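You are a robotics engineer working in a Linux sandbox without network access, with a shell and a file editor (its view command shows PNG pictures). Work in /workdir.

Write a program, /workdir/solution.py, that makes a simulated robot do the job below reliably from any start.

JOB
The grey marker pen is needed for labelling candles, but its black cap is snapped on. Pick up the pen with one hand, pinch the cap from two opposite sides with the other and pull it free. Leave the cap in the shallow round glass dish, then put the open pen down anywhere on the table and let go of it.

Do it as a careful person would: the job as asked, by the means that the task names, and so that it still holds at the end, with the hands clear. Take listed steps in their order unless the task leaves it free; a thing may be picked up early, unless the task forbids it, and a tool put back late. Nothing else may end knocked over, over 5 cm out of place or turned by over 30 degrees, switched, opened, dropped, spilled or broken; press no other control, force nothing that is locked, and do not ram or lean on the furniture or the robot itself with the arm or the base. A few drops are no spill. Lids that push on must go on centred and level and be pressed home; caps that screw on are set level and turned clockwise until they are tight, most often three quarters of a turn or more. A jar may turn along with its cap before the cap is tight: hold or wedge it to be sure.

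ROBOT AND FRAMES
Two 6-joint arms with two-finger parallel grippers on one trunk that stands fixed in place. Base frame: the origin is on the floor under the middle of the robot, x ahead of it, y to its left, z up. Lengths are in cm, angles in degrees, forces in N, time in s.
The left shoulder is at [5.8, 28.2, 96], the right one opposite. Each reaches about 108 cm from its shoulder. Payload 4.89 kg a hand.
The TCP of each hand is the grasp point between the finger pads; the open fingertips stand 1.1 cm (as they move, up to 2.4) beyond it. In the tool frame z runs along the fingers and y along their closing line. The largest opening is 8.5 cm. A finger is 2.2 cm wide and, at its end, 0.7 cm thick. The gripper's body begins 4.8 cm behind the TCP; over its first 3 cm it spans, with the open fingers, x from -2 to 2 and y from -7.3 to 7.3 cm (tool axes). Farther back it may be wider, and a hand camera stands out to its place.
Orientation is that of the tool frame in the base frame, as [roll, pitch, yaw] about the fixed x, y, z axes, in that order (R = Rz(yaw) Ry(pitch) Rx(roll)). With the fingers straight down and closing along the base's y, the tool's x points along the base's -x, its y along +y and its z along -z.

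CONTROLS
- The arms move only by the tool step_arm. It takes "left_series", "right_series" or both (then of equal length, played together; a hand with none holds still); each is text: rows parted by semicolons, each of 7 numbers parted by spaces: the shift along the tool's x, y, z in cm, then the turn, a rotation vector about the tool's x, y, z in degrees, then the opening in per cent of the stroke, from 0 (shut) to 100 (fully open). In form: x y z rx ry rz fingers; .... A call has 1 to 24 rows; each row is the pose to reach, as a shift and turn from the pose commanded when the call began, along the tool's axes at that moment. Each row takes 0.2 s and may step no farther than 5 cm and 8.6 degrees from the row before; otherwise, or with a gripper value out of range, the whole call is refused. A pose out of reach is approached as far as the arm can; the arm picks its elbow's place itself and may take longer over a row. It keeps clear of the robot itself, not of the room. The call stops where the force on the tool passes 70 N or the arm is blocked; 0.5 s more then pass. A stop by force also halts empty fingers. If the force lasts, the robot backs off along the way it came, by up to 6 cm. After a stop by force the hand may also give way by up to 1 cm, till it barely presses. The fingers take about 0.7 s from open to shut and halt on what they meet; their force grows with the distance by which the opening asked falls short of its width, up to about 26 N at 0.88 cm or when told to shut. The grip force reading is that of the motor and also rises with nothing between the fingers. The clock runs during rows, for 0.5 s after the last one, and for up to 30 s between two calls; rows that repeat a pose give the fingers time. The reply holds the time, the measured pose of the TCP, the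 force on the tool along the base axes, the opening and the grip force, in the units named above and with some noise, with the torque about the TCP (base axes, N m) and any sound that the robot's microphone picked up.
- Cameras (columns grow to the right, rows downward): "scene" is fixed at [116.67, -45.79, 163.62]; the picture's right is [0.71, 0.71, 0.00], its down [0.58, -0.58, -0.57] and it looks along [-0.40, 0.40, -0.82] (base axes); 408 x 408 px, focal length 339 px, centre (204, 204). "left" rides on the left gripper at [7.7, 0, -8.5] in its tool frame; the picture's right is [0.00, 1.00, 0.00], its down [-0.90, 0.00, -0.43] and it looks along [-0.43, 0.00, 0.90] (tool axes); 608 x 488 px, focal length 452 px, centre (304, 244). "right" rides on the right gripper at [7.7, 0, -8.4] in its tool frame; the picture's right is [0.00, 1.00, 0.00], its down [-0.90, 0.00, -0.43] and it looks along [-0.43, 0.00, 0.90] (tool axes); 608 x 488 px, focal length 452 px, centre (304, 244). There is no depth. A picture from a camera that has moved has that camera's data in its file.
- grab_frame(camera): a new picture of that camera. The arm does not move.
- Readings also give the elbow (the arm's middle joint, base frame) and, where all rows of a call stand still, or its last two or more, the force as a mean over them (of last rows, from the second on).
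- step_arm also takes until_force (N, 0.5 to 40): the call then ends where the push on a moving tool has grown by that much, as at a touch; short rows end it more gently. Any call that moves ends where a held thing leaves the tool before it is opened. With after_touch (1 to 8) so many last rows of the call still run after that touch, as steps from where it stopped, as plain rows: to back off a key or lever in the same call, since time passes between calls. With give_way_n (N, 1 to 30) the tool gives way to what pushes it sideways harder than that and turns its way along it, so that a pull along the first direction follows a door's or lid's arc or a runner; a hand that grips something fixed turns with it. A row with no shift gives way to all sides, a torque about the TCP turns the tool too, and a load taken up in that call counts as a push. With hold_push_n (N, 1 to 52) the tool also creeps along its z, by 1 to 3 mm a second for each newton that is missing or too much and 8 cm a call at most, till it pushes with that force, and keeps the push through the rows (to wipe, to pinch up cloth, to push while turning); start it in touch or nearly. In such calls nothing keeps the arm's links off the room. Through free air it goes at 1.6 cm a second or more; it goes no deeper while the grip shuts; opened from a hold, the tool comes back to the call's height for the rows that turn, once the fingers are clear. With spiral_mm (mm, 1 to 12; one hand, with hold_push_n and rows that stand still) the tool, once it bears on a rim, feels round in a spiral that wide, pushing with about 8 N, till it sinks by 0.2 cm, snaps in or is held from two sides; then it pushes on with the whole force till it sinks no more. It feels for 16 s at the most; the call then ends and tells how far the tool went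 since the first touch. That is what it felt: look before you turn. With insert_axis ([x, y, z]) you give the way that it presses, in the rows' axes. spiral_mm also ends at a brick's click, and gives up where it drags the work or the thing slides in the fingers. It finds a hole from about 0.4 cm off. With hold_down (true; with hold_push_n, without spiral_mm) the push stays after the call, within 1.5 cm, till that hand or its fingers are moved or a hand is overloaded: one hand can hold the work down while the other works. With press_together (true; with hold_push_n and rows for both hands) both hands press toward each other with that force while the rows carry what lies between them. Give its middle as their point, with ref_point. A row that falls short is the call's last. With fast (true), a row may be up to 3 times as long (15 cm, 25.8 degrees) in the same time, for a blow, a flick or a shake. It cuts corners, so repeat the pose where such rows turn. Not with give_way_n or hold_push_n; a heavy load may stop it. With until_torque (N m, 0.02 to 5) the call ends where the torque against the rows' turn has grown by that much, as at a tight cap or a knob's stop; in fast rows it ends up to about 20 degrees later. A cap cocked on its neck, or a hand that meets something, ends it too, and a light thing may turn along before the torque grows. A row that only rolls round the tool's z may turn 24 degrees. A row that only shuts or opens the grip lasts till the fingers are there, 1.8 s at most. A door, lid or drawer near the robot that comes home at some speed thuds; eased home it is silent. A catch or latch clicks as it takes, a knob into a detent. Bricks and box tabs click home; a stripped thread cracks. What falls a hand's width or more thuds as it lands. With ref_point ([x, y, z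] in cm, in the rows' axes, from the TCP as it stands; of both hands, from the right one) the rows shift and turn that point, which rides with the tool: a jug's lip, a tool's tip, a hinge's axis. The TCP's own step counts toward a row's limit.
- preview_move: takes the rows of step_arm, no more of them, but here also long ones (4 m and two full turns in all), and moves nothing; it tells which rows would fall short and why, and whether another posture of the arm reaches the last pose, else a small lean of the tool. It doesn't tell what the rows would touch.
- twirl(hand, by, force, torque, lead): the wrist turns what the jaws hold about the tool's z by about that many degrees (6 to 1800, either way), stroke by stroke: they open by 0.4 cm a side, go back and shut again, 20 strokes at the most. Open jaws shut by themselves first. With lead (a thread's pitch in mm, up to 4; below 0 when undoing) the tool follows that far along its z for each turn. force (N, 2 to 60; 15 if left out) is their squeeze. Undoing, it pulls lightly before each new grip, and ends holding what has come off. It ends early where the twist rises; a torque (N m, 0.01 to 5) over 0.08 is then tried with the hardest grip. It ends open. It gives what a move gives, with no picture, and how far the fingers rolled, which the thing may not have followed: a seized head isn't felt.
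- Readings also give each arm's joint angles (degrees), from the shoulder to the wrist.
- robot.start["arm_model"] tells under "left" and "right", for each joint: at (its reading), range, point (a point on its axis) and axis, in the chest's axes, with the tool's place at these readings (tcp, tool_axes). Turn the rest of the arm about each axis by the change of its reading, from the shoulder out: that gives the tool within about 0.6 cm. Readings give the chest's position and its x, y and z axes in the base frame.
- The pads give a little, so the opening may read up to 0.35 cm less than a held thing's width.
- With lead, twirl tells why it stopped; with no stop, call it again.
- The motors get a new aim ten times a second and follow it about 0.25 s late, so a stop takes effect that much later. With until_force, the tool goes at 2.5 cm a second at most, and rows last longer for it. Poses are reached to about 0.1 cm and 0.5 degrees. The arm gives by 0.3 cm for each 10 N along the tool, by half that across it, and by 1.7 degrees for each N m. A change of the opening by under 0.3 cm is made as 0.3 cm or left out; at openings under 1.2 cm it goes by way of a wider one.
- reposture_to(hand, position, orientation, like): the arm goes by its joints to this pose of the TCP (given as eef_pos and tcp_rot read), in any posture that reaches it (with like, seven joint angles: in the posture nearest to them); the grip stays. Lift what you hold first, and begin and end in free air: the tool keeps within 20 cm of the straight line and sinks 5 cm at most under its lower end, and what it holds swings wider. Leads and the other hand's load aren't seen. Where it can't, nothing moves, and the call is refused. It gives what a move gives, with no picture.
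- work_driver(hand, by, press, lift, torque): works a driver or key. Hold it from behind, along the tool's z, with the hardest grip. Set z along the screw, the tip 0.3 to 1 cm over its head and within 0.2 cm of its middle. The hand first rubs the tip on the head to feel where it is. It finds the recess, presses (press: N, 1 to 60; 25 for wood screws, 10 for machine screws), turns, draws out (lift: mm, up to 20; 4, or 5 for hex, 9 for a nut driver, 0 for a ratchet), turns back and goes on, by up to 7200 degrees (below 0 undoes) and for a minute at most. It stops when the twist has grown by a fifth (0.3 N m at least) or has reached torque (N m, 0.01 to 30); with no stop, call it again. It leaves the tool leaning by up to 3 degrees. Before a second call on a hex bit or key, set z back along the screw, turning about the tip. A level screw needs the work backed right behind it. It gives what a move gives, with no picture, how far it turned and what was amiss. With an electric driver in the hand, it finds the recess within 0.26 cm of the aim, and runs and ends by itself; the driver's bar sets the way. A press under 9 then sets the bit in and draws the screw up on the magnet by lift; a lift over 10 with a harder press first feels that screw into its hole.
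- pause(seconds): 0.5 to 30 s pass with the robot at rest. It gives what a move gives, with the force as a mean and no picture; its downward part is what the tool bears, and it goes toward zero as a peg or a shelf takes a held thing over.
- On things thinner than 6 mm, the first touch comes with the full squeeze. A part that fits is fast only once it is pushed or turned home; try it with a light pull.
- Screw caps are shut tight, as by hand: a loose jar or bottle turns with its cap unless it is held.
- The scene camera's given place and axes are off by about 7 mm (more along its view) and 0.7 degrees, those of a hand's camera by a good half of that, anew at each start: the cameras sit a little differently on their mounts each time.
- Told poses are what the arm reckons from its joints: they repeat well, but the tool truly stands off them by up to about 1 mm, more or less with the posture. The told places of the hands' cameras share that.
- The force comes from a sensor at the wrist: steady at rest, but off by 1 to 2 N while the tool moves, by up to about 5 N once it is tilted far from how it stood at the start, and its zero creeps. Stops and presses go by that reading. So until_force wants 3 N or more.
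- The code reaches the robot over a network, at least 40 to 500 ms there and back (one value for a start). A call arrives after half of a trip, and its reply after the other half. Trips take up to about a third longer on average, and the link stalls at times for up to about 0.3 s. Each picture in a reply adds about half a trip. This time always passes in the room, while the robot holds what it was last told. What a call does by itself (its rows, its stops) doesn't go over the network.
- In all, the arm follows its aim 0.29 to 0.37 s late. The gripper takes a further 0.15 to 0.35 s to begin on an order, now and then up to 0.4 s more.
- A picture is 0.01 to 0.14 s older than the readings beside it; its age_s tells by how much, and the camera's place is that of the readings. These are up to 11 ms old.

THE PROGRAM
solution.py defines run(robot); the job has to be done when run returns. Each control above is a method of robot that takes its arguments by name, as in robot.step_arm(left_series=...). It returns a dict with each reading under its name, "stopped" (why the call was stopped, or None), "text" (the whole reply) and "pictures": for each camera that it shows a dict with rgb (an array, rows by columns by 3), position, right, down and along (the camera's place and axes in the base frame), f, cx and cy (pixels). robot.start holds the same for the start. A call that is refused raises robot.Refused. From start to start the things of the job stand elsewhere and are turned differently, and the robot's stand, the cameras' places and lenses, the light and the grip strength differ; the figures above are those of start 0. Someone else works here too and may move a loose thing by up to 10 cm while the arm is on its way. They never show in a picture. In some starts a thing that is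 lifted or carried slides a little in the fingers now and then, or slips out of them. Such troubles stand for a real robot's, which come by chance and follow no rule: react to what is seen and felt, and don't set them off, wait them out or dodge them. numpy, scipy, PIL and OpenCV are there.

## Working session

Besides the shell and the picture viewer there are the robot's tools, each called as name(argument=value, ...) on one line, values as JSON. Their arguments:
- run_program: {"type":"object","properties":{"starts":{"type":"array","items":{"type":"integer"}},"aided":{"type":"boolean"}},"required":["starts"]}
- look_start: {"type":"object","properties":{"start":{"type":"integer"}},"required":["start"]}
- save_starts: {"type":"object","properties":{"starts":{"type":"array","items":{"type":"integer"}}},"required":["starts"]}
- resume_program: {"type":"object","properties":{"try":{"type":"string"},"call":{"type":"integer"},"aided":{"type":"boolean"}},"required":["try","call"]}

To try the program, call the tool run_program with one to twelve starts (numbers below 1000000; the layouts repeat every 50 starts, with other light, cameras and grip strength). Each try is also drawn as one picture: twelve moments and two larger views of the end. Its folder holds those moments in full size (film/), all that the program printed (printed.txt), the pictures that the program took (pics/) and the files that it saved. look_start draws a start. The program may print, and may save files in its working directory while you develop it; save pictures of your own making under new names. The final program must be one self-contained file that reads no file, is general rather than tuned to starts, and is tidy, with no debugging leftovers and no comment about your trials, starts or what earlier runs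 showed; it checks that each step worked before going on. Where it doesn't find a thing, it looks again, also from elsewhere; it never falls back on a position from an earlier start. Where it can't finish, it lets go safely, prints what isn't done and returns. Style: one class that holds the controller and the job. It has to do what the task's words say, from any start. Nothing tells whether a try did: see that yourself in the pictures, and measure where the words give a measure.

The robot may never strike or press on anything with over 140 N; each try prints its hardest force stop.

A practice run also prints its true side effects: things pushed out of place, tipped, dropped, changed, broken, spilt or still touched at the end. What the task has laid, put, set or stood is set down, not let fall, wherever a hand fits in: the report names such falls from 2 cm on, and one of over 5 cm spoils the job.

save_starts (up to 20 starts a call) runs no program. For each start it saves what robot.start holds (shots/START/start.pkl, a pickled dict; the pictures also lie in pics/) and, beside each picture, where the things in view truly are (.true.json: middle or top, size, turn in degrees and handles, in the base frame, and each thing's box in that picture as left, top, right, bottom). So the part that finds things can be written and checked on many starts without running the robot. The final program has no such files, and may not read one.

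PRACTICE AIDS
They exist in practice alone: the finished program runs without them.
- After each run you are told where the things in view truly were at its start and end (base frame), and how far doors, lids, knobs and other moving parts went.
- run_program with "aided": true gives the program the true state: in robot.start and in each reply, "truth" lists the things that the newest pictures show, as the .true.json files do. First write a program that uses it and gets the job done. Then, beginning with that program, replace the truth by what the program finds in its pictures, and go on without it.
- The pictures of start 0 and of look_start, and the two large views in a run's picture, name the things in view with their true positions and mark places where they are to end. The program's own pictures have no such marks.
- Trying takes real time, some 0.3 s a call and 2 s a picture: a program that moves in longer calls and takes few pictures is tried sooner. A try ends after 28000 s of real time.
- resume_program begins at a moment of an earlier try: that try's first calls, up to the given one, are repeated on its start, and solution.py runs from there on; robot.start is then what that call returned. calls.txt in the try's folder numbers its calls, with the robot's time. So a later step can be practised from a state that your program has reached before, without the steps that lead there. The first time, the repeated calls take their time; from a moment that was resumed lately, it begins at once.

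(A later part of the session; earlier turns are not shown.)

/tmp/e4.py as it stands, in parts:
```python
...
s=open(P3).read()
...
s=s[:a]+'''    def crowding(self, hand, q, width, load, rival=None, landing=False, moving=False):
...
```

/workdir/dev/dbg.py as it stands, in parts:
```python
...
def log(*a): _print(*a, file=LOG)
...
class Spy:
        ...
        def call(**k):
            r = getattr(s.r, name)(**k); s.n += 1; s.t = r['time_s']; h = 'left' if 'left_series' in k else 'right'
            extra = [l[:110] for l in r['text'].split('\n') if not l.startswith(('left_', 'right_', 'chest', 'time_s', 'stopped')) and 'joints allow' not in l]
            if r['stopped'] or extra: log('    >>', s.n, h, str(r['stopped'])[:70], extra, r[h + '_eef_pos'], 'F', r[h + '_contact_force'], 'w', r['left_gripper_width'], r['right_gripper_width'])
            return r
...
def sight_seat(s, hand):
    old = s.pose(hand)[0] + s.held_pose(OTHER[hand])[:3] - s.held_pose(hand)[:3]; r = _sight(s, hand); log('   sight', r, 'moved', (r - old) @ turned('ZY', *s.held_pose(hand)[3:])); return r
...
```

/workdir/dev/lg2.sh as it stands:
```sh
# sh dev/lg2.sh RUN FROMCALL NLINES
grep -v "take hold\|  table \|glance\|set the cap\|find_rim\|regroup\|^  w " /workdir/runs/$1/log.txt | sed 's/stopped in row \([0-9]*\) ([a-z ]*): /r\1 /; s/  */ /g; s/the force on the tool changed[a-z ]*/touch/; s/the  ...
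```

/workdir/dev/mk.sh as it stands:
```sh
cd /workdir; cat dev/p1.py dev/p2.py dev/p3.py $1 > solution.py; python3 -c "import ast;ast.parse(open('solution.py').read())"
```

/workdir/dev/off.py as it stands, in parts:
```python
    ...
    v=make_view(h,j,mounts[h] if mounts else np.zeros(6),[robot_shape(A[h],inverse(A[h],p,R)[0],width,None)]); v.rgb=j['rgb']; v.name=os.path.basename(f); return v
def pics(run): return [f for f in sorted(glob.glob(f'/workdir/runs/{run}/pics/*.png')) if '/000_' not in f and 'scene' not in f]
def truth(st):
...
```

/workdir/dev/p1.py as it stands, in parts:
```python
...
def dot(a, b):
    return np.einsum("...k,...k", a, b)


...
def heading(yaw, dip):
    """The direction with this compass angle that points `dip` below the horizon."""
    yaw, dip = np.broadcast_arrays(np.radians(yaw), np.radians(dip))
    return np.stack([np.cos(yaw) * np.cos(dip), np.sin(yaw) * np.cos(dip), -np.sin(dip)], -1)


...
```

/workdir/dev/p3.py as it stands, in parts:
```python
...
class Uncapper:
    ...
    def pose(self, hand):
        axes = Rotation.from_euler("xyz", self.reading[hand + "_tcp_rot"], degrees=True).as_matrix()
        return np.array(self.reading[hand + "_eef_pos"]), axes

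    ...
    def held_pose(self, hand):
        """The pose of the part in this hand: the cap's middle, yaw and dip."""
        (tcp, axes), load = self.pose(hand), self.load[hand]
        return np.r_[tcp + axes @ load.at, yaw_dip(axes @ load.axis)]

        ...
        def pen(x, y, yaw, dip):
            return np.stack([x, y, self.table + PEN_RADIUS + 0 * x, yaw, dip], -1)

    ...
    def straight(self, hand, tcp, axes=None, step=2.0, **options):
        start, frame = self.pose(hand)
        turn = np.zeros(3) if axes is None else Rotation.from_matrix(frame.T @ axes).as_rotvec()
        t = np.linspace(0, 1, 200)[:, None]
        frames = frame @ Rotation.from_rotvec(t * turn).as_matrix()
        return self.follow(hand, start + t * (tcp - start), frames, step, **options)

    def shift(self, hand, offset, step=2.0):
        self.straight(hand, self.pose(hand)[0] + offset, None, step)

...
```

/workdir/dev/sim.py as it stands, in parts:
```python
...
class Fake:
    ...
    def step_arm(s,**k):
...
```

run_program(starts=[24,32,7,6,31,30], aided=true)

```text
start 24: the program ran to its end; ended at 352 s after 155 calls; force stops 0; side effects: none; picture: runs/049_start24/film.png
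truly, at the start (base frame, cm): marker pen middle [97.0, -2.8, 85.0], turned 0.0 degrees; glass dish middle [110.0, -29.9, 76.7], turned -90.0 degrees; round scale power key middle [81.2, -41.2, 77.8], slid to -0.0 (shut 0.0, open 0.1); round scale tare key middle [81.4, -32.7, 77.8], slid to -0.0 (shut 0.0, open 0.1); round scale middle [87.7, -37.1, 76.9], turned -92.0 degrees; tall steel jug middle [90.7, -18.6, 82.1], turned -29.0 degrees; small steel jug middle [91.1, -59.2, 81.1], turned 67.0 degrees; shallow plastic cup middle [81.8, -62.1, 77.1], turned -90.0 degrees; marker cap middle [96.9, 3.0, 85.0], turned 0.0 degrees; card stand middle [102.0, -34.8, 77.7], turned -34.0 degrees
truly, at the end (base frame, cm): marker pen middle [87.5, 15.3, 76.5], turned -22.0 degrees; glass dish middle [109.8, -29.5, 76.7], turned -90.0 degrees; bar spoon middle [92.1, -53.9, 88.8], turned -116.0 degrees; round scale power key middle [81.2, -41.2, 77.8], slid to -0.0 (shut 0.0, open 0.1); shallow plastic cup middle [81.8, -62.1, 77.1], turned -90.0 degrees; round scale tare key middle [81.4, -32.7, 77.8], slid to -0.0 (shut 0.0, open 0.1); small steel jug middle [91.1, -59.2, 81.1], turned 67.0 degrees
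truly, parts that move: round scale power key slides from 0 (shut) to 1 (open) mm: -0 at the start, -0 to -0 on the way, -0 at the end; round scale tare key slides from 0 (shut) to 1 (open) mm: -0 at the start, -0 to -0 on the way, -0 at the end; thermometer trigger slides from 0 (shut) to 5 (open) mm: -0 at the start, -0 to -0 on the way, -0 at the end
end calls 155 t 352 cpu 108

start 32: the program ran to its end; ended at 361 s after 157 calls; force stops 0; side effects: none; picture: runs/049_start32/film.png
truly, at the start (base frame, cm): marker pen middle [92.0, 2.2, 85.0], turned 0.0 degrees; glass dish middle [105.0, -24.9, 76.7], turned -90.0 degrees; round scale tare key middle [76.4, -27.7, 77.8], slid to -0.0 (shut 0.0, open 0.1); round scale power key middle [76.2, -36.2, 77.8], slid to -0.0 (shut 0.0, open 0.1); round scale middle [82.7, -32.1, 76.9], turned -92.0 degrees; tall steel jug middle [85.7, -13.6, 82.1], turned -29.0 degrees; marker cap middle [91.9, 8.0, 85.0], turned 0.0 degrees; card stand middle [97.0, -29.8, 77.7], turned -34.0 degrees; wick holder middle [100.6, -14.7, 86.5], turned -78.0 degrees; small steel jug middle [86.1, -54.2, 81.1], turned 67.0 degrees; wick middle [100.5, -14.5, 84.5], turned -90.0 degrees; grey candle jar middle [100.5, -14.5, 81.1], turned -90.0 degrees; candle middle [92.0, 3.0, 80.3], turned -90.0 degrees; glass beaker middle [98.6, -45.4, 79.6], turned -80.0 degrees; wooden pot middle [101.1, 28.4, 79.0], turned -90.0 degrees; thermometer trigger middle [102.5, -36.7, 77.9], slid to -0.0 (shut 0.0, open 0.5)
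truly, at the end (base frame, cm): marker pen middle [83.0, 20.2, 76.5], turned -32.0 degrees; glass dish middle [105.0, -24.9, 76.7], turned -90.0 degrees; shallow plastic cup middle [76.8, -57.1, 77.1], turned -90.0 degrees; round scale power key middle [76.2, -36.2, 77.8], slid to -0.0 (shut 0.0, open 0.1); small steel jug middle [86.1, -54.2, 81.1], turned 67.0 degrees; round scale tare key middle [76.4, -27.7, 77.8], slid to -0.0 (shut 0.0, open 0.1); round scale middle [82.7, -32.1, 76.9], turned -92.0 degrees; wick holder middle [99.6, -53.8, 86.5], turned -128.0 degrees
truly, parts that move: round scale tare key slides from 0 (shut) to 1 (open) mm: -0 at the start, -0 to -0 on the way, -0 at the end; round scale power key slides from 0 (shut) to 1 (open) mm: -0 at the start, -0 to -0 on the way, -0 at the end; thermometer trigger slides from 0 (shut) to 5 (open) mm: -0 at the start, -0 to -0 on the way, -0 at the end
end calls 157 t 360 cpu 109

start 7: the program ran to its end; ended at 430 s after 198 calls; force stops 0; side effects: none; picture: runs/049_start7/film.png
truly, at the start (base frame, cm): marker pen middle [97.0, 2.2, 85.0], turned 0.0 degrees; glass dish middle [110.0, -0.9, 76.7], turned -128.0 degrees; round scale tare key middle [81.4, -27.7, 77.8], slid to -0.0 (shut 0.0, open 0.1); round scale power key middle [81.2, -36.2, 77.8], slid to -0.0 (shut 0.0, open 0.1); bar spoon middle [92.1, -48.9, 88.8], turned -116.0 degrees; round scale middle [87.7, -32.1, 76.9], turned -92.0 degrees; tall steel jug middle [90.7, -13.6, 82.1], turned -29.0 degrees; marker cap middle [96.9, 8.0, 85.0], turned 0.0 degrees; shallow plastic cup middle [81.8, -57.1, 77.1], turned -90.0 degrees; small steel jug middle [91.1, -54.2, 81.1], turned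 67.0 degrees
truly, at the end (base frame, cm): marker pen middle [82.0, 3.3, 76.5], turned -180.0 degrees; glass dish middle [110.0, -0.9, 76.7], turned -128.0 degrees; bar spoon middle [92.1, -48.9, 88.8], turned -116.0 degrees; shallow plastic cup middle [81.8, -57.1, 77.1], turned -90.0 degrees; round scale power key middle [81.2, -36.2, 77.8], slid to -0.0 (shut 0.0, open 0.1); small steel jug middle [91.1, -54.2, 81.1], turned 67.0 degrees
truly, parts that move: round scale tare key slides from 0 (shut) to 1 (open) mm: -0 at the start, -0 to -0 on the way, -0 at the end; round scale power key slides from 0 (shut) to 1 (open) mm: -0 at the start, -0 to -0 on the way, -0 at the end; thermometer trigger slides from 0 (shut) to 5 (open) mm: -0 at the start, -0 to -0 on the way, -0 at the end
end calls 198 t 429 cpu 134

start 6: the program ran to its end; ended at 3090 s after 1638 calls; force stops 0; side effects: none; picture: runs/049_start6/film.png
truly, at the start (base frame, cm): marker pen middle [102.0, 2.2, 85.0], turned 0.0 degrees; glass dish middle [120.5, -2.2, 76.7], turned 165.0 degrees; round scale tare key middle [86.4, -27.7, 77.8], slid to -0.0 (shut 0.0, open 0.1); round scale power key middle [86.2, -36.2, 77.8], slid to -0.0 (shut 0.0, open 0.1)
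truly, at the end (base frame, cm): marker pen middle [92.2, 21.3, 76.5], turned 146.0 degrees; glass dish middle [120.5, -2.2, 76.7], turned 165.0 degrees; bar spoon middle [97.1, -48.9, 88.8], turned -116.0 degrees; shallow plastic cup middle [86.8, -57.1, 77.1], turned -90.0 degrees; round scale power key middle [86.2, -36.2, 77.8], slid to -0.0 (shut 0.0, open 0.1)
truly, parts that move: round scale tare key slides from 0 (shut) to 1 (open) mm: -0 at the start, -0 to -0 on the way, -0 at the end; round scale power key slides from 0 (shut) to 1 (open) mm: -0 at the start, -0 to -0 on the way, -0 at the end; thermometer trigger slides from 0 (shut) to 5 (open) mm: -0 at the start, -0 to -0 on the way, -0 at the end
Setback: the cap has slipped from the left hand.
Setback: the pen does not sit in the right hand as it did.
Setback: the cap has slipped from the left hand.
Setback: the cap has slipped from the left hand.
Setback: the cap has slipped from the left hand.
Setback: the pen does not sit in the left hand as it did.
Setback: the pen does not sit in the left hand as it did.
Setback: the pen does not sit in the left hand as it did.
Setback: the pen does not sit in the left hand as it did.
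Setback: the pen does not sit in the left hand as it did.
Setback: the pen does not sit in the left hand as it did.
Setback: the pen does not sit in the left hand as it did.
Setback: the pen does not sit in the left hand as it did.
Setback: the left hand has missed its grip.
Setback: the left hand has missed its grip.
Setback: the left hand has missed its grip.
Setback: the left hand has missed its grip.
Setback: the left hand has missed its grip.
Setback: the left hand has missed its grip.
Setback: the open pen has slipped from the left hand.
Setback: the left hand has missed its grip.
Setback: the left hand has missed its grip.
Setback: the left hand has missed its grip.
Setback: the left hand has missed its grip.
Setback: the left hand has missed its grip.
Setback: the left hand has missed its grip.
Setback: the pen does not sit in the left hand as it did.
Setback: the pen does not sit in the left hand as it did.
Setback: the cap has slipped from the left hand.
Setback: the right arm was held up.
Setback: the cap is not to be seen.
Setback: the cap is not to be seen.
Setback: the cap is not to be seen.
Setback: the cap is not to be seen.
Not done: the cap is not in the dish; the open pen is not put down.
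end calls 1638 t 3083 cpu 600

start 31: the program ran to its end; ended at 552 s after 259 calls; force stops 0; side effects: none; picture: runs/049_start31/film.png
truly, at the start (base frame, cm): marker pen middle [97.0, 2.2, 85.0], turned 0.0 degrees; glass dish middle [110.0, -24.9, 76.7], turned -90.0 degrees; round scale tare key middle [81.4, -27.7, 77.8], slid to -0.0 (shut 0.0, open 0.1); round scale power key middle [81.2, -36.2, 77.8], slid to -0.0 (shut 0.0, open 0.1); round scale middle [87.7, -32.1, 76.9], turned -92.0 degrees; tall steel jug middle [90.7, -13.6, 82.1], turned -29.0 degrees; bar spoon middle [92.1, -48.9, 88.8], turned -116.0 degrees; shallow plastic cup middle [81.8, -57.1, 77.1], turned -90.0 degrees; small steel jug middle [91.1, -54.2, 81.1], turned 67.0 degrees; card stand middle [102.0, -29.8, 77.7], turned -34.0 degrees; wick holder middle [105.6, -14.7, 86.5], turned -78.0 degrees
truly, at the end (base frame, cm): marker pen middle [84.5, 23.9, 76.5], turned 0.0 degrees; glass dish middle [110.0, -24.9, 76.7], turned -90.0 degrees; bar spoon middle [92.1, -48.9, 88.8], turned -116.0 degrees; shallow plastic cup middle [81.8, -57.1, 77.1], turned -90.0 degrees; round scale power key middle [81.2, -36.2, 77.8], slid to -0.0 (shut 0.0, open 0.1); small steel jug middle [91.1, -54.2, 81.1], turned 67.0 degrees
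truly, parts that move: round scale tare key slides from 0 (shut) to 1 (open) mm: -0 at the start, -0 to -0 on the way, -0 at the end; round scale power key slides from 0 (shut) to 1 (open) mm: -0 at the start, -0 to -0 on the way, -0 at the end; thermometer trigger slides from 0 (shut) to 5 (open) mm: -0 at the start, -0 to -0 on the way, -0 at the end
Setback: the pen has slipped from the left hand.
Setback: the cap has slipped from the right hand.
Setback: the left hand has missed its grip.
end calls 259 t 552 cpu 191

start 30: the program ran to its end; ended at 364 s after 181 calls; force stops 0; side effects: none; picture: runs/049_start30/film.png
truly, at the start (base frame, cm): marker pen middle [97.0, -2.8, 85.0], turned 0.0 degrees; glass dish middle [110.0, -29.8, 76.7], turned -90.0 degrees; round scale tare key middle [81.4, -32.7, 77.8], slid to -0.0 (shut 0.0, open 0.1); marker cap middle [96.9, 3.0, 85.0], turned 0.0 degrees
truly, at the end (base frame, cm): marker pen middle [88.1, 15.8, 76.5], turned 157.0 degrees; glass dish middle [110.0, -29.8, 76.7], turned -90.0 degrees; bar spoon middle [92.1, -53.8, 88.8], turned -116.0 degrees; round scale power key middle [81.2, -41.2, 77.8], slid to -0.0 (shut 0.0, open 0.1); shallow plastic cup middle [81.9, -62.1, 77.1], turned -90.0 degrees; round scale tare key middle [81.4, -32.7, 77.8], slid to -0.0 (shut 0.0, open 0.1); small steel jug middle [91.1, -59.2, 81.1], turned 67.0 degrees
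truly, parts that move: round scale tare key slides from 0 (shut) to 1 (open) mm: -0 at the start, -0 to -0 on the way, -0 at the end; round scale power key slides from 0 (shut) to 1 (open) mm: -0 at the start, -0 to -0 on the way, -0 at the end; thermometer trigger slides from 0 (shut) to 5 (open) mm: -0 at the start, -0 to -0 on the way, -0 at the end
Setback: the open pen has slipped from the left hand.
end calls 181 t 364 cpu 134
```

```bash
cd /workdir; for r in 24 32 7 31 30; do echo == $r; grep -E "truth.*cap" runs/049_start$r/log.txt | tail -1; done;  grep -E "^\[|^!!|truth.*(cap|pen)" runs/049_start6/log.txt | cut -c1-110 | sed 's/  */ /g' | grep -v "pinch" | awk 'NR>4' | head -150
```

```text
== 24
      truth 135 marker cap [109.5 -30.3  77. ] 119.0 90
== 32
      truth 137 marker cap [104.1 -26.1  77. ] 57.0 90
== 7
      truth 163 marker cap [109.1   0.4  77. ] 41.0 90
== 31
      truth 186 marker cap [110.3 -24.7  77. ] -9.0 90
== 30
      truth 138 marker cap [109.3 -30.   77. ] 20.0 90
[98 t=111] inspect_lying right the pen -1
[103 t=155] pick right the pen 10.6
[110 t=168] join right -0.45
 truth 114 marker pen [91.7 21. 80.1] 16.0 99
 truth 114 marker cap [90.4 26.6 79.1] 16.0 99
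[125 t=217] join left 10.4
 truth 130 marker pen [92. 17.7 87.6] -16.0 107
 truth 130 marker cap [95.8 21.6 85.8] -15.0 107
!! Setback: the cap has slipped from the left hand.
[138 t=256] inspect_lying left the cap 1
 truth 141 marker pen [112.3 -26.3 81.5] -14.0 131
 truth 141 marker cap [97.5 22.4 76.5] 140.0 90
[143 t=266] pick left the cap -0.45
[151 t=282] hang_cap left
 truth 156 marker pen [90.2 17.2 83.7] 142.0 100
 truth 156 marker cap [93.3 25.8 91.5] 141.0 115
 truth 158 marker cap [86.4 28.2 86.9] 156.0 111
!! slid 3.2 [ 2.68 1.78 -0.29 -2.39 0.55]
!! Setback: the pen does not sit in the right hand as it did.
[158 t=311] unload
[158 t=311] lay left
[160 t=322] set_down left
[166 t=332] lay right
[168 t=344] set_down right
[175 t=360] inspect_lying left the open pen 1
 truth 178 marker pen [88. 14.9 76.5] -96.0 90
 truth 178 marker cap [90. 28.7 76.5] 154.0 90
[185 t=377] unload
[186 t=388] inspect_lying left the open pen 1
[191 t=398] pick left the open pen 6.6
[198 t=410] join left 10.4
 truth 203 marker pen [94.2 17.2 87.7] -37.0 108
[214 t=464] inspect_lying left the cap 1
 truth 217 marker pen [112.6 -26.1 82.3] -54.0 128
[219 t=475] pick left the cap -0.45
[227 t=492] hang_cap left
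 truth 232 marker pen [89.2 13.3 82.9] -102.0 106
 truth 232 marker cap [92.2 24.3 90.8] 175.0 128
 truth 234 marker cap [84.1 25.3 86.4] -144.0 118
!! Setback: the cap has slipped from the left hand.
[236 t=529] inspect_lying left the cap 1
 truth 239 marker pen [86.9 -2.3 81.5] -127.0 123
 truth 239 marker cap [92.4 20.8 76.6] 158.0 90
[241 t=539] pick left the cap -0.45
[249 t=556] hang_cap left
 truth 253 marker pen [89.6 13.6 82.5] -131.0 109
 truth 253 marker cap [91. 25.3 90.6] -160.0 125
 truth 255 marker cap [83.7 25.6 85.7] -90.0 116
[256 t=584] thread left
 truth 257 marker cap [93.5 22.7 78.9] 178.0 107
 truth 259 marker cap [92.9 21.3 79.9] 178.0 107
[262 t=593] thread left
 truth 263 marker cap [93.1 22. 79.6] 179.0 107
 truth 265 marker cap [92.9 21.1 79.7] 179.0 107
[268 t=602] thread left
 truth 269 marker pen [89.5 13.3 82.6] -131.0 109
 truth 269 marker cap [93.2 21.8 79.4] 179.0 107
 truth 271 marker cap [92.8 21. 80.2] 179.0 107
[274 t=610] thread left
 truth 275 marker cap [93.5 22.9 79.6] 179.0 107
 truth 277 marker cap [92.8 20.8 79.6] 179.0 107
[280 t=618] thread left
 truth 281 marker pen [89.5 13. 82.8] -131.0 109
 truth 281 marker cap [93.6 22.5 78.9] 179.0 107
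 truth 283 marker cap [92.7 21. 80.5] 179.0 107
[286 t=625] thread left
 truth 287 marker cap [93.5 22.8 79.9] 179.0 107
 truth 289 marker cap [92.8 20.5 79.5] 179.0 107
[292 t=633] thread left
 truth 293 marker cap [93.6 22.2 78.8] 180.0 107
 truth 295 marker cap [92.6 20.8 81. ] 180.0 107
[298 t=642] thread left
 truth 299 marker pen [89.4 12.7 83. ] -131.0 109
 truth 299 marker cap [92.9 21.5 80.7] 180.0 107
 truth 301 marker cap [92.9 20.3 79.3] 180.0 107
!! Setback: the cap has slipped from the left hand.
[309 t=668] inspect_lying left the cap 1
 truth 312 marker pen [104.5 -4.1 87.2] -136.0 133
 truth 312 marker cap [93.5 20.8 76.6] 155.0 90
[314 t=681] pick left the cap -0.45
[322 t=697] hang_cap left
 truth 326 marker pen [89.3 13.8 83.7] -135.0 107
 truth 326 marker cap [91.6 25.1 90.7] -170.0 125
 truth 328 marker cap [83.9 25.8 85.8] -104.0 116
!! slid 1.1 [-0.23 -0.1 1.06 0.05 -0.02]
!! Setback: the cap has slipped from the left hand.
[329 t=727] unload
[329 t=727] lay right
[329 t=727] join right 6.6
 truth 334 marker pen [90.2 9.4 83.3] 160.0 107
 truth 334 marker cap [93.5 22.6 76.7] 68.0 90
[345 t=780] set_down left
[352 t=794] unload
[352 t=794] inspect_lying left the open pen -1
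 truth 356 marker pen [86.4 8.7 76.5] -177.0 90
[358 t=813] pick left the open pen 6.6
[365 t=825] join left 10.4
 truth 370 marker pen [94.8 13.9 87.6] 146.0 107
!! Setback: the pen does not sit in the left hand as it did.
[372 t=843] join left 10.4
!! Setback: the pen does not sit in the left hand as it did.
[380 t=864] join left 10.4
!! Setback: the pen does not sit in the left hand as it did.
[388 t=885] unload
[388 t=885] lay left
[392 t=907] set_down left
[399 t=921] unload
[399 t=921] inspect_lying left the open pen 1
 truth 403 marker pen [87.3 7.8 76.5] 3.0 90
[405 t=939] pick left the open pen 6.6
[412 t=952] join left 10.4
 truth 418 marker pen [95.4 14.8 87.7] 154.0 108
!! slid 1.1 [-0.46 -0.53 0.85 -1.25 3.11]
!! Setback: the pen does not sit in the left hand as it did.
[420 t=975] join left 10.4
 truth 427 marker pen [95.8 15.2 87.1] 160.0 111
!! slid 1.0 [ 0.41 0.29 -0.84 0.45 -3.03]
!! Setback: the pen does not sit in the left hand as it did.
[429 t=1005] join left 10.4
 truth 436 marker pen [95.5 14.8 87.6] 155.0 108
!! slid 1.7 [-0.58 -0.56 1.1 0.8 -2.31]
!! Setback: the pen does not sit in the left hand as it did.
[438 t=1028] unload
[438 t=1028] lay left
[441 t=1041] set_down left
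[448 t=1056] unload
[449 t=1060] inspect_lying left the open pen -1
 truth 453 marker pen [85.6 9.3 76.5] -179.0 90
[455 t=1072] pick left the open pen 6.6
[462 t=1085] join left 10.4
 truth 467 marker pen [94.8 13.8 87.7] 147.0 107
!! Setback: the pen does not sit in the left hand as it did.
[469 t=1101] join left 10.4
 truth 478 marker pen [94.6 13.9 87.5] 147.0 108
!! Setback: the pen does not sit in the left hand as it did.
[478 t=1123] join left 10.4
[495 t=1174] inspect_lying left the cap 1
 truth 498 marker pen [112.7 -26.2 81.8] 119.0 126
[500 t=1184] pick left the cap -0.45
[508 t=1199] hang_cap left
 truth 513 marker pen [88.8 13. 82.5] -35.0 109
 truth 513 marker cap [92.2 22.7 91.4] 38.0 122
 truth 515 marker cap [84.4 24.5 86.5] 115.0 115
[516 t=1228] thread left
 truth 517 marker cap [93.7 21.5 79. ] 30.0 110
 truth 519 marker cap [92.7 20.2 80.2] 30.0 110
[522 t=1234] thread left
 truth 523 marker cap [93.9 22.2 79.4] 30.0 110
 truth 525 marker cap [92.5 19.9 80.1] 30.0 110
[528 t=1242] thread left
```

```bash
cd /workdir; cat dev/lg2.sh; grep -nE "fit_pen|find_part|slid|Setback|>>|sight|^\[" runs/049_start6/log.txt | sed 's/  */ /g; s/stopped in row//' | cut -c1-150 | awk -F: '$1>25 && $1<150' | cut -d: -f2- | head -90
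```

```text
# sh dev/lg2.sh RUN FROMCALL NLINES
grep -v "take hold\|  table \|glance\|set the cap\|find_rim\|regroup\|^  w " /workdir/runs/$1/log.txt | sed 's/stopped in row \([0-9]*\) ([a-z ]*): /r\1 /; s/  */ /g; s/the force on the tool changed[a-z ]*/touch/; s/the held thing left the tool[a-z; ]*/LEFT/' | awk -v n=$2 '/^\[/{split(substr($1,2),a," "); if (a[1]+0>=n) on=1} on' | awk '!/truth.*marker cap/ || ENVIRON["CAP"]' | cut -c1-${W:-150} | head -$3
 fit_pen [ 90.61 26.27 79.08 -77.89 -8.48] 0.78 | pen al 0.32 ac 0.22 yaw -4 dip 1 | cap al 0.24 ac 0.08
[117 t=198] pinch left -0.45
[125 t=217] join left 10.4
 fit_pen [ 96.09 21.79 85.64 -134.55 -16.75] 0.75 | pen al -0.27 ac 0.12 yaw -30 dip 0 | cap al -0.37 ac 0.09
 fit_pen [ 95.97 21.63 85.94 -134.65 -16.8 ] 0.75 | pen al 0.00 ac 0.13 yaw -30 dip 0 | cap al -0.10 ac 0.20
[133 t=240] pinch right 10.4
 >> 137 left  9 (left hand): the held thing left the tool; the comman ['heard: pop'] [97.67, 24.37, 86.27] F [0.4, 0.2, 1.1] w 0.0 1.06
!! Setback: the cap has slipped from the left hand.
[138 t=256] inspect_lying left the cap 1
 fit_pen [ 97.55 22.35 76.56 -129.24 -0. ] 0.83 | cap al 0.01 ac 0.10 yaw -179 dip -0
[143 t=266] pick left the cap -0.45
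[146 t=273] pinch left -0.44298477157100086
 >> 148 left  10 (left hand): the force on the tool changed by as muc [] [97.62, 22.58, 78.66] F [-0.1, 1.0, 0.8] w 2.41 0.96
[151 t=282] hang_cap left
 fit_pen [ 95.92 23.62 81.16 -130.88 -16.57] 0.49 | pen al -3.16 ac 0.12 yaw 177 dip -7
 fit_pen [ 95.94 23.64 81.19 -130.53 -14.79] 0.43 | pen al -3.18 ac 0.29 yaw 177 dip -5
!! slid 3.2 [ 2.68 1.78 -0.29 -2.39 0.55]
!! Setback: the pen does not sit in the right hand as it did.
[158 t=311] unload
[158 t=311] lay left
[160 t=322] set_down left
 >> 162 left  6 (left hand): the force on the tool changed by as much [] [90.11, 28.92, 79.04] F [0.1, 0.3, 1.1] w 1.06 0.96
[166 t=332] lay right
[168 t=344] set_down right
[175 t=360] inspect_lying left the open pen 1
 fit_pen [ 95.33 13.96 76.56 173.27 0.01] 0.47 | pen al -1.59 ac 0.09 yaw -1 dip 0
 find_part [ 94.01 14.13 76.56 173.54 0. ] 0.91 | pen al -0.26 ac 0.11 yaw -0 dip 0
[185 t=377] unload
[186 t=388] inspect_lying left the open pen 1
 fit_pen [ 94.02 14.15 76.56 173.79 -0. ] 0.81 | pen al -0.26 ac 0.11 yaw -0 dip -0
[191 t=398] pick left the open pen 6.6
[194 t=402] pinch left 6.600239549218149
[198 t=410] join left 10.4
 fit_pen [ 99.63 19.19 85.82 -159.61 -17.74] 0.62 | pen al -0.28 ac 0.04 yaw -33 dip 0
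 fit_pen [ 99.62 19.18 85.83 -159.67 -17.7 ] 0.61 | pen al -0.27 ac 0.04 yaw -33 dip 0
[206 t=442] pinch right 10.4
[214 t=464] inspect_lying left the cap 1
 fit_pen [ 90.05 28.59 76.56 -118.07 0. ] 0.80 | cap al 0.08 ac 0.11 yaw 178 dip 0
[219 t=475] pick left the cap -0.45
[222 t=483] pinch left -0.44882088448153945
 >> 224 left  10 (left hand): the force on the tool changed by as muc [] [90.3, 28.91, 78.45] F [0.0, -0.2, 1.7] w 2.38 1.06
[227 t=492] hang_cap left
 fit_pen [ 91.55 18.47 81.31 -113.56 -15.87] 0.66 | pen al -0.10 ac 0.09 yaw 78 dip 0
 fit_pen [ 92.76 20.77 80.66 -114.9 -15.51] 0.48 | pen al -2.77 ac 0.10 yaw 77 dip 0
 >> 235 left  12 (left hand): the held thing left the tool; the comma [] [93.33, 23.22, 81.44] F [0.5, 0.7, 0.6] w 0.0 0.96
!! Setback: the cap has slipped from the left hand.
[236 t=529] inspect_lying left the cap 1
 fit_pen [ 92.46 20.68 76.56 -114.69 -0. ] 0.81 | cap al 0.08 ac 0.11 yaw 177 dip -0
[241 t=539] pick left the cap -0.45
[244 t=546] pinch left -0.4494197540885656
 >> 246 left  10 (left hand): the force on the tool changed by as muc [] [92.57, 21.01, 78.46] F [0.3, 0.3, 2.0] w 2.41 0.96
[249 t=556] hang_cap left
 fit_pen [ 91.77 18.69 80.65 -112.84 -19.04] 0.67 | pen al -0.04 ac 0.06 yaw 108 dip -0
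 fit_pen [ 91.77 18.7 80.65 -112.79 -19.01] 0.67 | pen al -0.04 ac 0.06 yaw 108 dip -0
[256 t=584] thread left
 sight [91.6 19.55 82.44] moved [ 0.21 -0.12 -0.02]
 sight [91.66 19.52 82.46] moved [0.03 0.09 0.02]
 >> 261 left  17 (left hand): the force on the tool changed by as muc [] [91.91, 20.23, 82.25] F [1.4, 1.3, 1.0] w 1.25 0.96
[262 t=593] thread left
 sight [91.72 19.34 82.27] moved [-0.06 0.06 0.01]
```

```bash
cd /workdir; CAP=1 W=140 sh dev/lg2.sh 049_start6 256 50; cat dev/fits.py; cat dev/mont.py; ls runs/049_start6/pics | wc -l; grep -n "grab" runs/049_start6/calls.txt | sed -n 50,75p | cut -c1-80
```

```text
[256 t=584] thread left
 truth 257 marker cap [93.5 22.7 78.9] 178.0 107
 sight [91.6 19.55 82.44] moved [ 0.21 -0.12 -0.02]
 truth 259 marker cap [92.9 21.3 79.9] 178.0 107
 sight [91.66 19.52 82.46] moved [0.03 0.09 0.02]
 >> 261 left r17 touch[] [91.91, 20.23, 82.25] F [1.4, 1.3, 1.0] w 1.25 0.96
[262 t=593] thread left
 truth 263 marker cap [93.1 22. 79.6] 179.0 107
 sight [91.72 19.34 82.27] moved [-0.06 0.06 0.01]
 truth 265 marker cap [92.9 21.1 79.7] 179.0 107
 sight [91.72 19.32 82.27] moved [0. 0. 0.]
 >> 267 left r18 touch[] [92.03, 19.97, 82.02] F [1.4, 0.8, 0.5] w 1.25 0.96
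[268 t=602] thread left
 truth 269 marker pen [89.5 13.3 82.6] -131.0 109
 truth 269 marker cap [93.2 21.8 79.4] 179.0 107
 sight [91.6 19.27 82.81] moved [ 0.15 -0.03 -0.01]
 truth 271 marker cap [92.8 21. 80.2] 179.0 107
 sight [91.58 19.29 82.78] moved [-0.03 -0.03 -0.01]
 >> 273 left r9 touch[] [92.34, 21.16, 82.16] F [0.9, 1.1, 0.7] w 1.19 0.96
[274 t=610] thread left
 truth 275 marker cap [93.5 22.9 79.6] 179.0 107
 sight [91.67 18.99 82.14] moved [-0.12 0.03 0.01]
 truth 277 marker cap [92.8 20.8 79.6] 179.0 107
 sight [91.74 19.07 82.11] moved [-0.12 0.03 0.01]
 >> 279 left r11 touch[] [92.42, 20.74, 81.44] F [1.1, 1.0, 0.3] w 1.19 0.96
[280 t=618] thread left
 truth 281 marker pen [89.5 13. 82.8] -131.0 109
 truth 281 marker cap [93.6 22.5 78.9] 179.0 107
 sight [91.5 19.08 83.2 ] moved [ 0.3 -0.06 -0.01]
 truth 283 marker cap [92.7 21. 80.5] 179.0 107
 sight [91.52 19.04 83.22] moved [0.03 0.03 0.01]
 >> 285 left r7 touch[] [92.35, 21.01, 82.53] F [1.2, 0.5, 0.8] w 1.19 0.96
[286 t=625] thread left
 truth 287 marker cap [93.5 22.8 79.9] 179.0 107
 sight [91.64 18.68 82.07] moved [-0.21 0. 0. ]
 truth 289 marker cap [92.8 20.5 79.5] 179.0 107
 sight [91.74 18.89 81.98] moved [-0.27 0. 0. ]
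 >> 291 left r10 touch[] [92.39, 20.46, 81.44] F [0.6, 1.3, 0.7] w 1.19 0.96
[292 t=633] thread left
 truth 293 marker cap [93.6 22.2 78.8] 180.0 107
 sight [91.47 18.99 83.55] moved [ 0.42 -0.03 -0.01]
 truth 295 marker cap [92.6 20.8 81. ] 180.0 107
 sight [91.41 18.81 83.61] moved [ 0.18 -0. -0. ]
 >> 297 left r15 touch[] [91.8, 19.72, 83.32] F [1.4, 1.3, 0.3] w 1.19 0.96
[298 t=642] thread left
 truth 299 marker pen [89.4 12.7 83. ] -131.0 109
 truth 299 marker cap [92.9 21.5 80.7] 180.0 107
 sight [91.71 18.5 81.92] moved [-0.51 0.06 0.01]
 truth 301 marker cap [92.9 20.3 79.3] 180.0 107
 sight [91.72 18.61 81.88] moved [-0.12 -0.03 -0. ]
exec(open('/workdir/dev/off.py').read())
def fits(run):
    st=int(run.split('start')[1]); A=arms(st); out=[]
    for name,vs,args,res,seen in pickle.load(open(f'/workdir/runs/{run}/fits.pkl','rb')):
        out.append(SimpleNamespace(run=run,name=name,vs=vs,args=args,res=res,seen=seen,A=A,n=vs[-1][0]))
    return out
def views(F):
    V=[]
    for n,h,m,q in F.vs:
        grabs=[int(l.split()[0]) for l in open(f'/workdir/runs/{F.run}/calls.txt') if 'grab' in l]
        f=[p for p in sorted(glob.glob(f'/workdir/runs/{F.run}/pics/*.png'),key=lambda p:int(p.split('/')[-1].split('_')[0])) if '/000_' not in p][grabs.index(n)]
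        j=json.load(open(f[:-4]+'.json')); j['rgb']=cv2.imread(f)[...,::-1].copy()
        v=make_view(h,j,m,[robot_shape(F.A[k],*q[k],None) for k in OTHER]); v.rgb=j['rgb']; v.n=n; V.append(v)
    return V
def true_pose(F,span):
    T=F.seen; p=T.get('marker pen'); c=T.get('marker cap')
    p=p if p and p[0]>F.n-4 else None; c=c if c and c[0]>F.n-4 else None
    if span==CAP: return None if c is None else np.r_[c[1],c[2]-90,90-c[3]]
    if p is None: return None
    if span==PEN and c: ax=unit(p[1]-c[1]); ax=heading(yaw_dip(ax)[0],(yaw_dip(ax)[1]+90-p[3])/2)
    elif span==PEN: ax=heading(F.res[0][3],90-p[3])
    else: ax=heading(p[2]-90 if abs((p[2]-90-F.res[0][3]+180)%360-180)<4 else F.res[0][3],90-p[3])
    return np.r_[p[1]-5.8*ax,yaw_dip(ax)]
def overlay(v,pens,span,k=2,mask=True):
    im=cv2.resize(v.rgb[...,::-1],None,fx=k,fy=k,interpolation=cv2.INTER_CUBIC)
    if mask:
        cs,_=cv2.findContours(cv2.resize(v.mask,None,fx=k,fy=k,interpolation=cv2.INTER_NEAREST),cv2.RETR_LIST,cv2.CHAIN_APPROX_NONE); cv2.drawContours(im,cs,-1,(255,0,255),1)
    for pen,col in pens:
        if pen is None: continue
        ax=heading(*pen[3:])
        for a,b in ((span[0],min(1.85,span[1])),(1.85,span[1])):
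            P=pen[:3]+np.array([a,b])[:,None]*ax; side=unit(np.cross(ax,P[0]-v.at))*0.55
            px=(project(v,np.array([P[0]+side,P[1]+side,P[1]-side,P[0]-side]))+.5)*k-.5
            cv2.polylines(im,[np.int32(px*16)],True,col,1,cv2.LINE_AA,4)
    return im
def state(run,n=None):
    S=pickle.load(open(f'/workdir/runs/{run}/states.pkl','rb')); return pickle.loads(S[max(S) if n is None else n])
def cviews(F):
    m=state(F.run)['mounts']; V=views(F)
    for v in V: remount(v,m[v.hand])
    return V
import sys,glob
from PIL import Image,ImageDraw
# usage: mont.py out cols scale files...
out,cols,sc=sys.argv[1],int(sys.argv[2]),float(sys.argv[3]); F=sys.argv[4:]
w,h=int(608*sc),int(488*sc)
W=Image.new('RGB',(w*cols,h*((len(F)+cols-1)//cols)))
for i,f in enumerate(F):
    im=Image.open(f).convert('RGB'); k=min(w/im.width,h/im.height); im=im.resize((int(im.width*k),int(im.height*k)),Image.LANCZOS)
    ImageDraw.Draw(im).text((3,3),'/'.join(f.split('/')[-3::2]),fill=(255,255,0)); W.paste(im,(i%cols*w,i//cols*h))
W.save(out)
1022
130:130 232.4 s grab_frame
132:132 235.2 s grab_frame
141:141 260.0 s grab_frame
143:143 265.7 s grab_frame
146:146 273.3 s grab_frame
156:156 306.0 s grab_frame
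158:158 311.0 s grab_frame
178:178 366.7 s grab_frame
180:180 369.7 s grab_frame
183:183 374.6 s grab_frame
185:185 377.2 s grab_frame
189:189 394.9 s grab_frame
191:191 397.9 s grab_frame
194:194 402.3 s grab_frame
203:203 429.6 s grab_frame
205:205 434.8 s grab_frame
217:217 469.7 s grab_frame
219:219 475.5 s grab_frame
222:222 483.0 s grab_frame
232:232 511.1 s grab_frame
234:234 517.0 s grab_frame
239:239 533.3 s grab_frame
241:241 539.3 s grab_frame
244:244 546.7 s grab_frame
253:253 573.5 s grab_frame
255:255 578.2 s grab_frame
```

```bash
cd /workdir; cat > /tmp/pic.py <<'EOF'
# usage: pic.py RUN out cols scale call...
import sys,glob,subprocess
run=sys.argv[1]
grabs=[int(l.split()[0]) for l in open(f'/workdir/runs/{run}/calls.txt') if 'grab' in l]
P=[p for p in sorted(glob.glob(f'/workdir/runs/{run}/pics/*.png'),key=lambda p:int(p.split('/')[-1].split('_')[0])) if '/000_' not in p]
subprocess.run(['python3','/workdir/dev/mont.py',*sys.argv[2:5]]+[P[grabs.index(int(n))] for n in sys.argv[5:]])
EOF
python3 /tmp/pic.py 049_start6 /tmp/m.png 3 0.85 156 158 241 257 259 370
```

```text
(no output)
```

View /tmp/m.png

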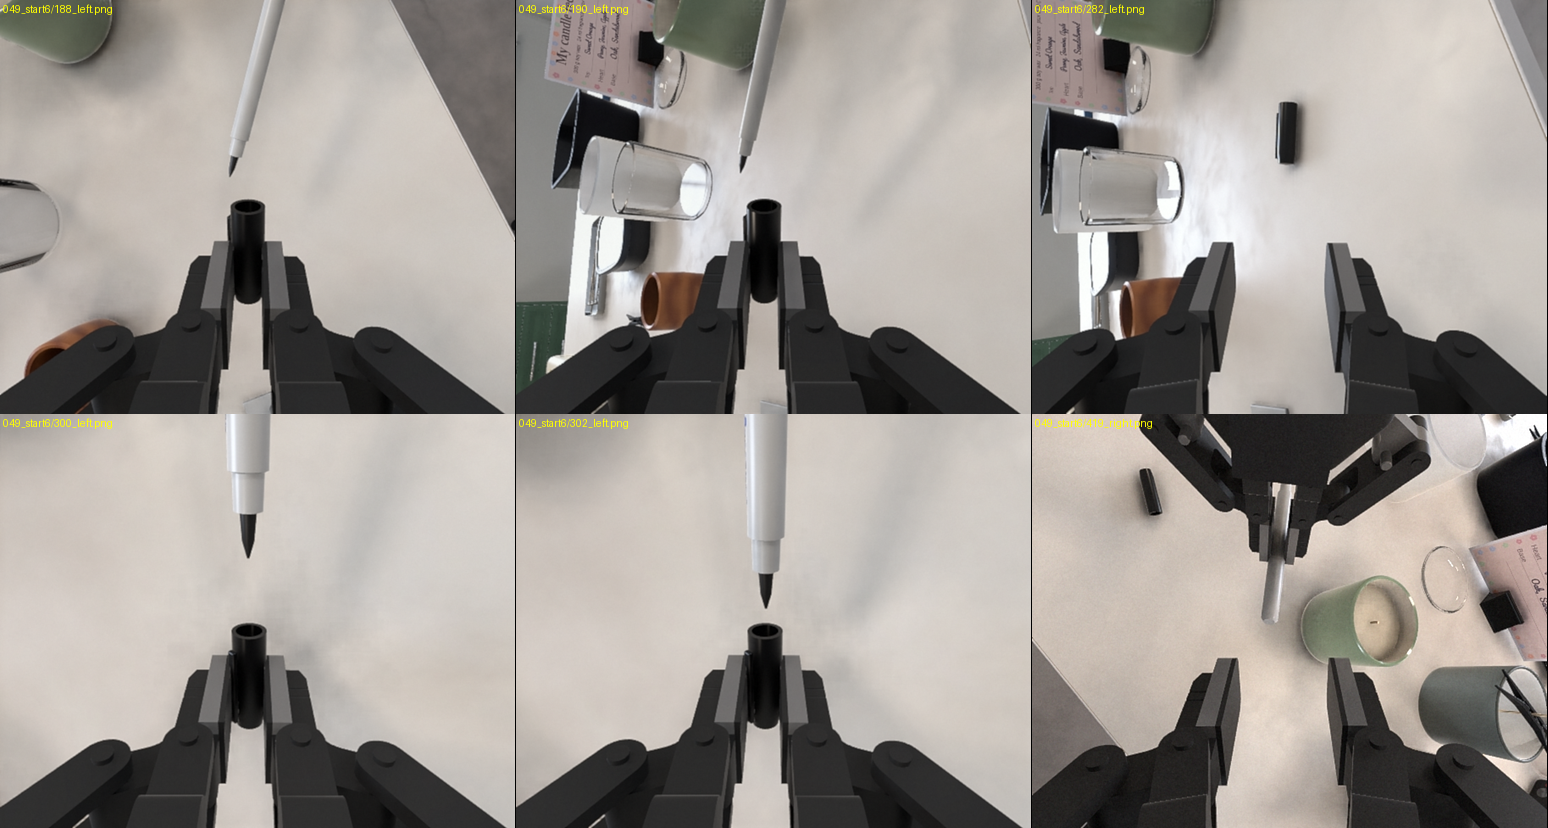

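```bash
cd /workdir; cat > dev/x1.py <<'EOF'
RESUME[:]=['048_start12',138]
def act(s):
    hand='left'; pen=s.held_pose('right'); axis=heading(*pen[3:]); tcp,axes=s.pose(hand)
    s.straight(hand, s.sight_seat(hand)-3*axis,None,.8); seat=s.sight_seat(hand)
    lat=axes[:,1]; up=np.cross(axis,lat); up*=np.sign(up[2])
    for a,b in [(0,0),(0,.1),(0,-.1),(0,.18),(0,-.18),(.1,0),(-.1,0),(.18,0),(-.18,0)]:
        o=a*lat+b*up
        s.straight(hand,seat+o-1.6*axis,None,.8)
        t=s.straight(hand,seat+o-.15*axis,None,.15,until_force=4)
        log('!! off',a,b,t,'%.2f'%dot(s.pose(hand)[0]-seat,axis),s.reading['left_contact_force'],s.reading['right_contact_force'])
        s.straight(hand,seat+o-3*axis,None,.5)
        log('!!   moved',(s.sight_seat(hand)-seat)@np.c_[axis,lat,up])
    for a,b in [(0,.33),(0.1,-.3)]:
        o=a*lat+b*up
        s.straight(hand,seat+o-1.3*axis,None,.8)
        r=s.reading=s.robot.step_arm(left_series='0 0 0 0 0 0 0; 0 0 0 0 0 0 0',hold_push_n=3,spiral_mm=5,insert_axis=list(axis@s.pose(hand)[1]))
        log('!! spiral',a,b,r['stopped'],(s.pose(hand)[0]-seat)@np.c_[axis,lat,up],r['left_contact_force'],r['right_contact_force'],r['time_s'],[l for l in r['text'].split('\n') if not l.startswith(('left_','right_','chest'))])
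        s.shift(hand,-3*axis,.4)
        log('!!   moved',(s.sight_seat(hand)-seat)@np.c_[axis,lat,up])
ACT[0]=act
EOF
sh dev/mk.sh "dev/dbg.py dev/x1.py"
```

```text
(no output)
```

resume_program(try="048_start12", call=138, aided=true)

```text
start 12: the program ran to its end; ended at 391 s after 48 calls; force stops 0; side effects: marker is still touched; marker/cap is still touched; picture: runs/050_start12/film.png
truly, at the start (base frame, cm): marker pen middle [97.0, 7.2, 85.0], turned 0.0 degrees; glass dish middle [110.0, -19.9, 76.7], turned -90.0 degrees; round scale power key middle [81.2, -31.2, 77.8], slid to -0.0 (shut 0.0, open 0.1); bar spoon middle [92.1, -43.9, 88.8], turned -116.0 degrees; round scale tare key middle [81.4, -22.7, 77.8], slid to -0.0 (shut 0.0, open 0.1); round scale middle [87.7, -27.1, 76.9], turned -92.0 degrees; small steel jug middle [91.1, -49.2, 81.1], turned 67.0 degrees; shallow plastic cup middle [81.8, -52.1, 77.1], turned -90.0 degrees; tall steel jug middle [90.7, -8.6, 82.1], turned -29.0 degrees; card stand middle [102.0, -24.8, 77.7], turned -34.0 degrees; glass beaker middle [103.6, -40.4, 79.6], turned -80.0 degrees; wick holder middle [104.6, -48.8, 86.5], turned -128.0 degrees; wick middle [104.2, -49.4, 84.2], turned -90.0 degrees; wick holder middle [105.6, -9.7, 86.5], turned -78.0 degrees; thermometer trigger middle [107.5, -31.7, 77.9], slid to -0.0 (shut 0.0, open 0.5); white candle jar middle [104.1, -49.4, 81.1], turned -90.0 degrees
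truly, at the end (base frame, cm): marker pen middle [87.3, 19.2, 88.1], turned -18.0 degrees; glass dish middle [110.0, -19.9, 76.7], turned -90.0 degrees; marker cap middle [93.0, 26.4, 85.0], turned -15.0 degrees; wooden pot middle [106.1, 33.4, 79.0], turned -90.0 degrees; small clear jar middle [108.2, 21.2, 80.3], turned -90.0 degrees; candle middle [97.0, 8.0, 80.3], turned -90.0 degrees; white candle jar middle [116.4, 18.5, 81.1], turned -90.0 degrees; tall steel jug middle [90.7, -8.6, 82.1], turned -29.0 degrees; hot plate cord middle [114.2, 50.4, 76.8]; wick holder middle [105.6, -9.7, 86.5], turned -78.0 degrees; wick middle [105.5, -9.5, 84.5], turned -90.0 degrees; grey candle jar middle [105.5, -9.5, 81.1], turned -90.0 degrees; wick holder middle [127.0, 35.0, 76.4], turned 0.0 degrees; black box lid middle [130.6, 22.6, 79.6], turned -88.0 degrees; black box middle [130.6, 22.6, 77.9], turned -88.0 degrees; round scale middle [87.7, -27.1, 76.9], turned -92.0 degrees
truly, parts that move: round scale power key slides from 0 (shut) to 1 (open) mm: -0 at the start, -0 to -0 on the way, -0 at the end; round scale tare key slides from 0 (shut) to 1 (open) mm: -0 at the start, -0 to -0 on the way, -0 at the end; thermometer trigger slides from 0 (shut) to 5 (open) mm: -0 at the start, -0 to -0 on the way, -0 at the end
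end calls 186 t 390 cpu 3
```

```bash
cd /workdir; grep "^!!" runs/050_start12/log.txt | sed 's/  */ /g' | cut -c1-420
```

```text
!! off 0 0 False -0.11 [0.4, -0.3, -0.1] [0.7, -1.2, -4.3]
!! moved [ 0.02 -0. 0. ]
!! off 0 0.1 False -0.16 [0.2, 0.2, -0.8] [1.1, -0.3, -4.1]
!! moved [-0.01 -0.03 0.01]
!! off 0 -0.1 False -0.13 [0.4, 1.0, 0.7] [1.1, -0.8, -4.1]
!! moved [-0.01 0.03 0. ]
!! off 0 0.18 True -0.80 [1.0, 0.4, -0.5] [0.3, -1.0, -4.1]
!! moved [0.12 0.06 0.04]
!! off 0 -0.18 True -0.65 [0.8, 0.3, -0.6] [0.5, -1.0, -4.3]
!! moved [0.24 0.01 0.02]
!! off 0.1 0 True -0.55 [0.7, -0.7, -0.1] [0.9, 0.0, -4.5]
!! moved [0.29 0.06 0.04]
!! off -0.1 0 False -0.12 [-0.1, 0.5, -0.8] [1.6, -0.3, -4.1]
!! moved [0.32 0.06 0.04]
!! off 0.18 0 True -0.48 [0.8, 0.6, -0.2] [0.1, -0.8, -4.0]
!! moved [0.43 0.05 0.05]
!! off -0.18 0 True -0.34 [0.5, 0.3, -0.8] [0.1, -0.6, -4.5]
!! moved [0.57 0.01 0.07]
!! spiral 0 0.33 stopped in row 2 (left hand): it sank and bears again, or is held from two sides; the commanded pose is now the measured one [ 0.65 -0.08 0.09] [0.3, 0.7, -0.6] [0.8, -0.9, -4.3] 373.4 ['time_s: 373.4', "left joints allow a turn about the tool's z of: [220.0, -120.0]", 'the left tool went since the first touch: [-0.49, -0.81, 0.07]', 'stopped in row 2 (left hand): it sank and bears again, or is held 
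!! moved [0.68 0.01 0.13]
!! spiral 0.1 -0.3 stopped in row 2 (left hand): it sank and bears again, or is held from two sides; the commanded pose is now the measured one [-0.09 -0.06 -0.07] [0.4, 1.2, -0.8] [0.4, -1.2, -3.8] 386.6 ['time_s: 386.6', "left joints allow a turn about the tool's z of: [220.0, -120.0]", 'the left tool went since the first touch: [-0.64, -0.98, 0.6]', 'stopped in row 2 (left hand): it sank and bears again, or is hel
!! moved [ 0.81 -0.04 0.16]
!! end calls 186 t 390 cpu 3
```

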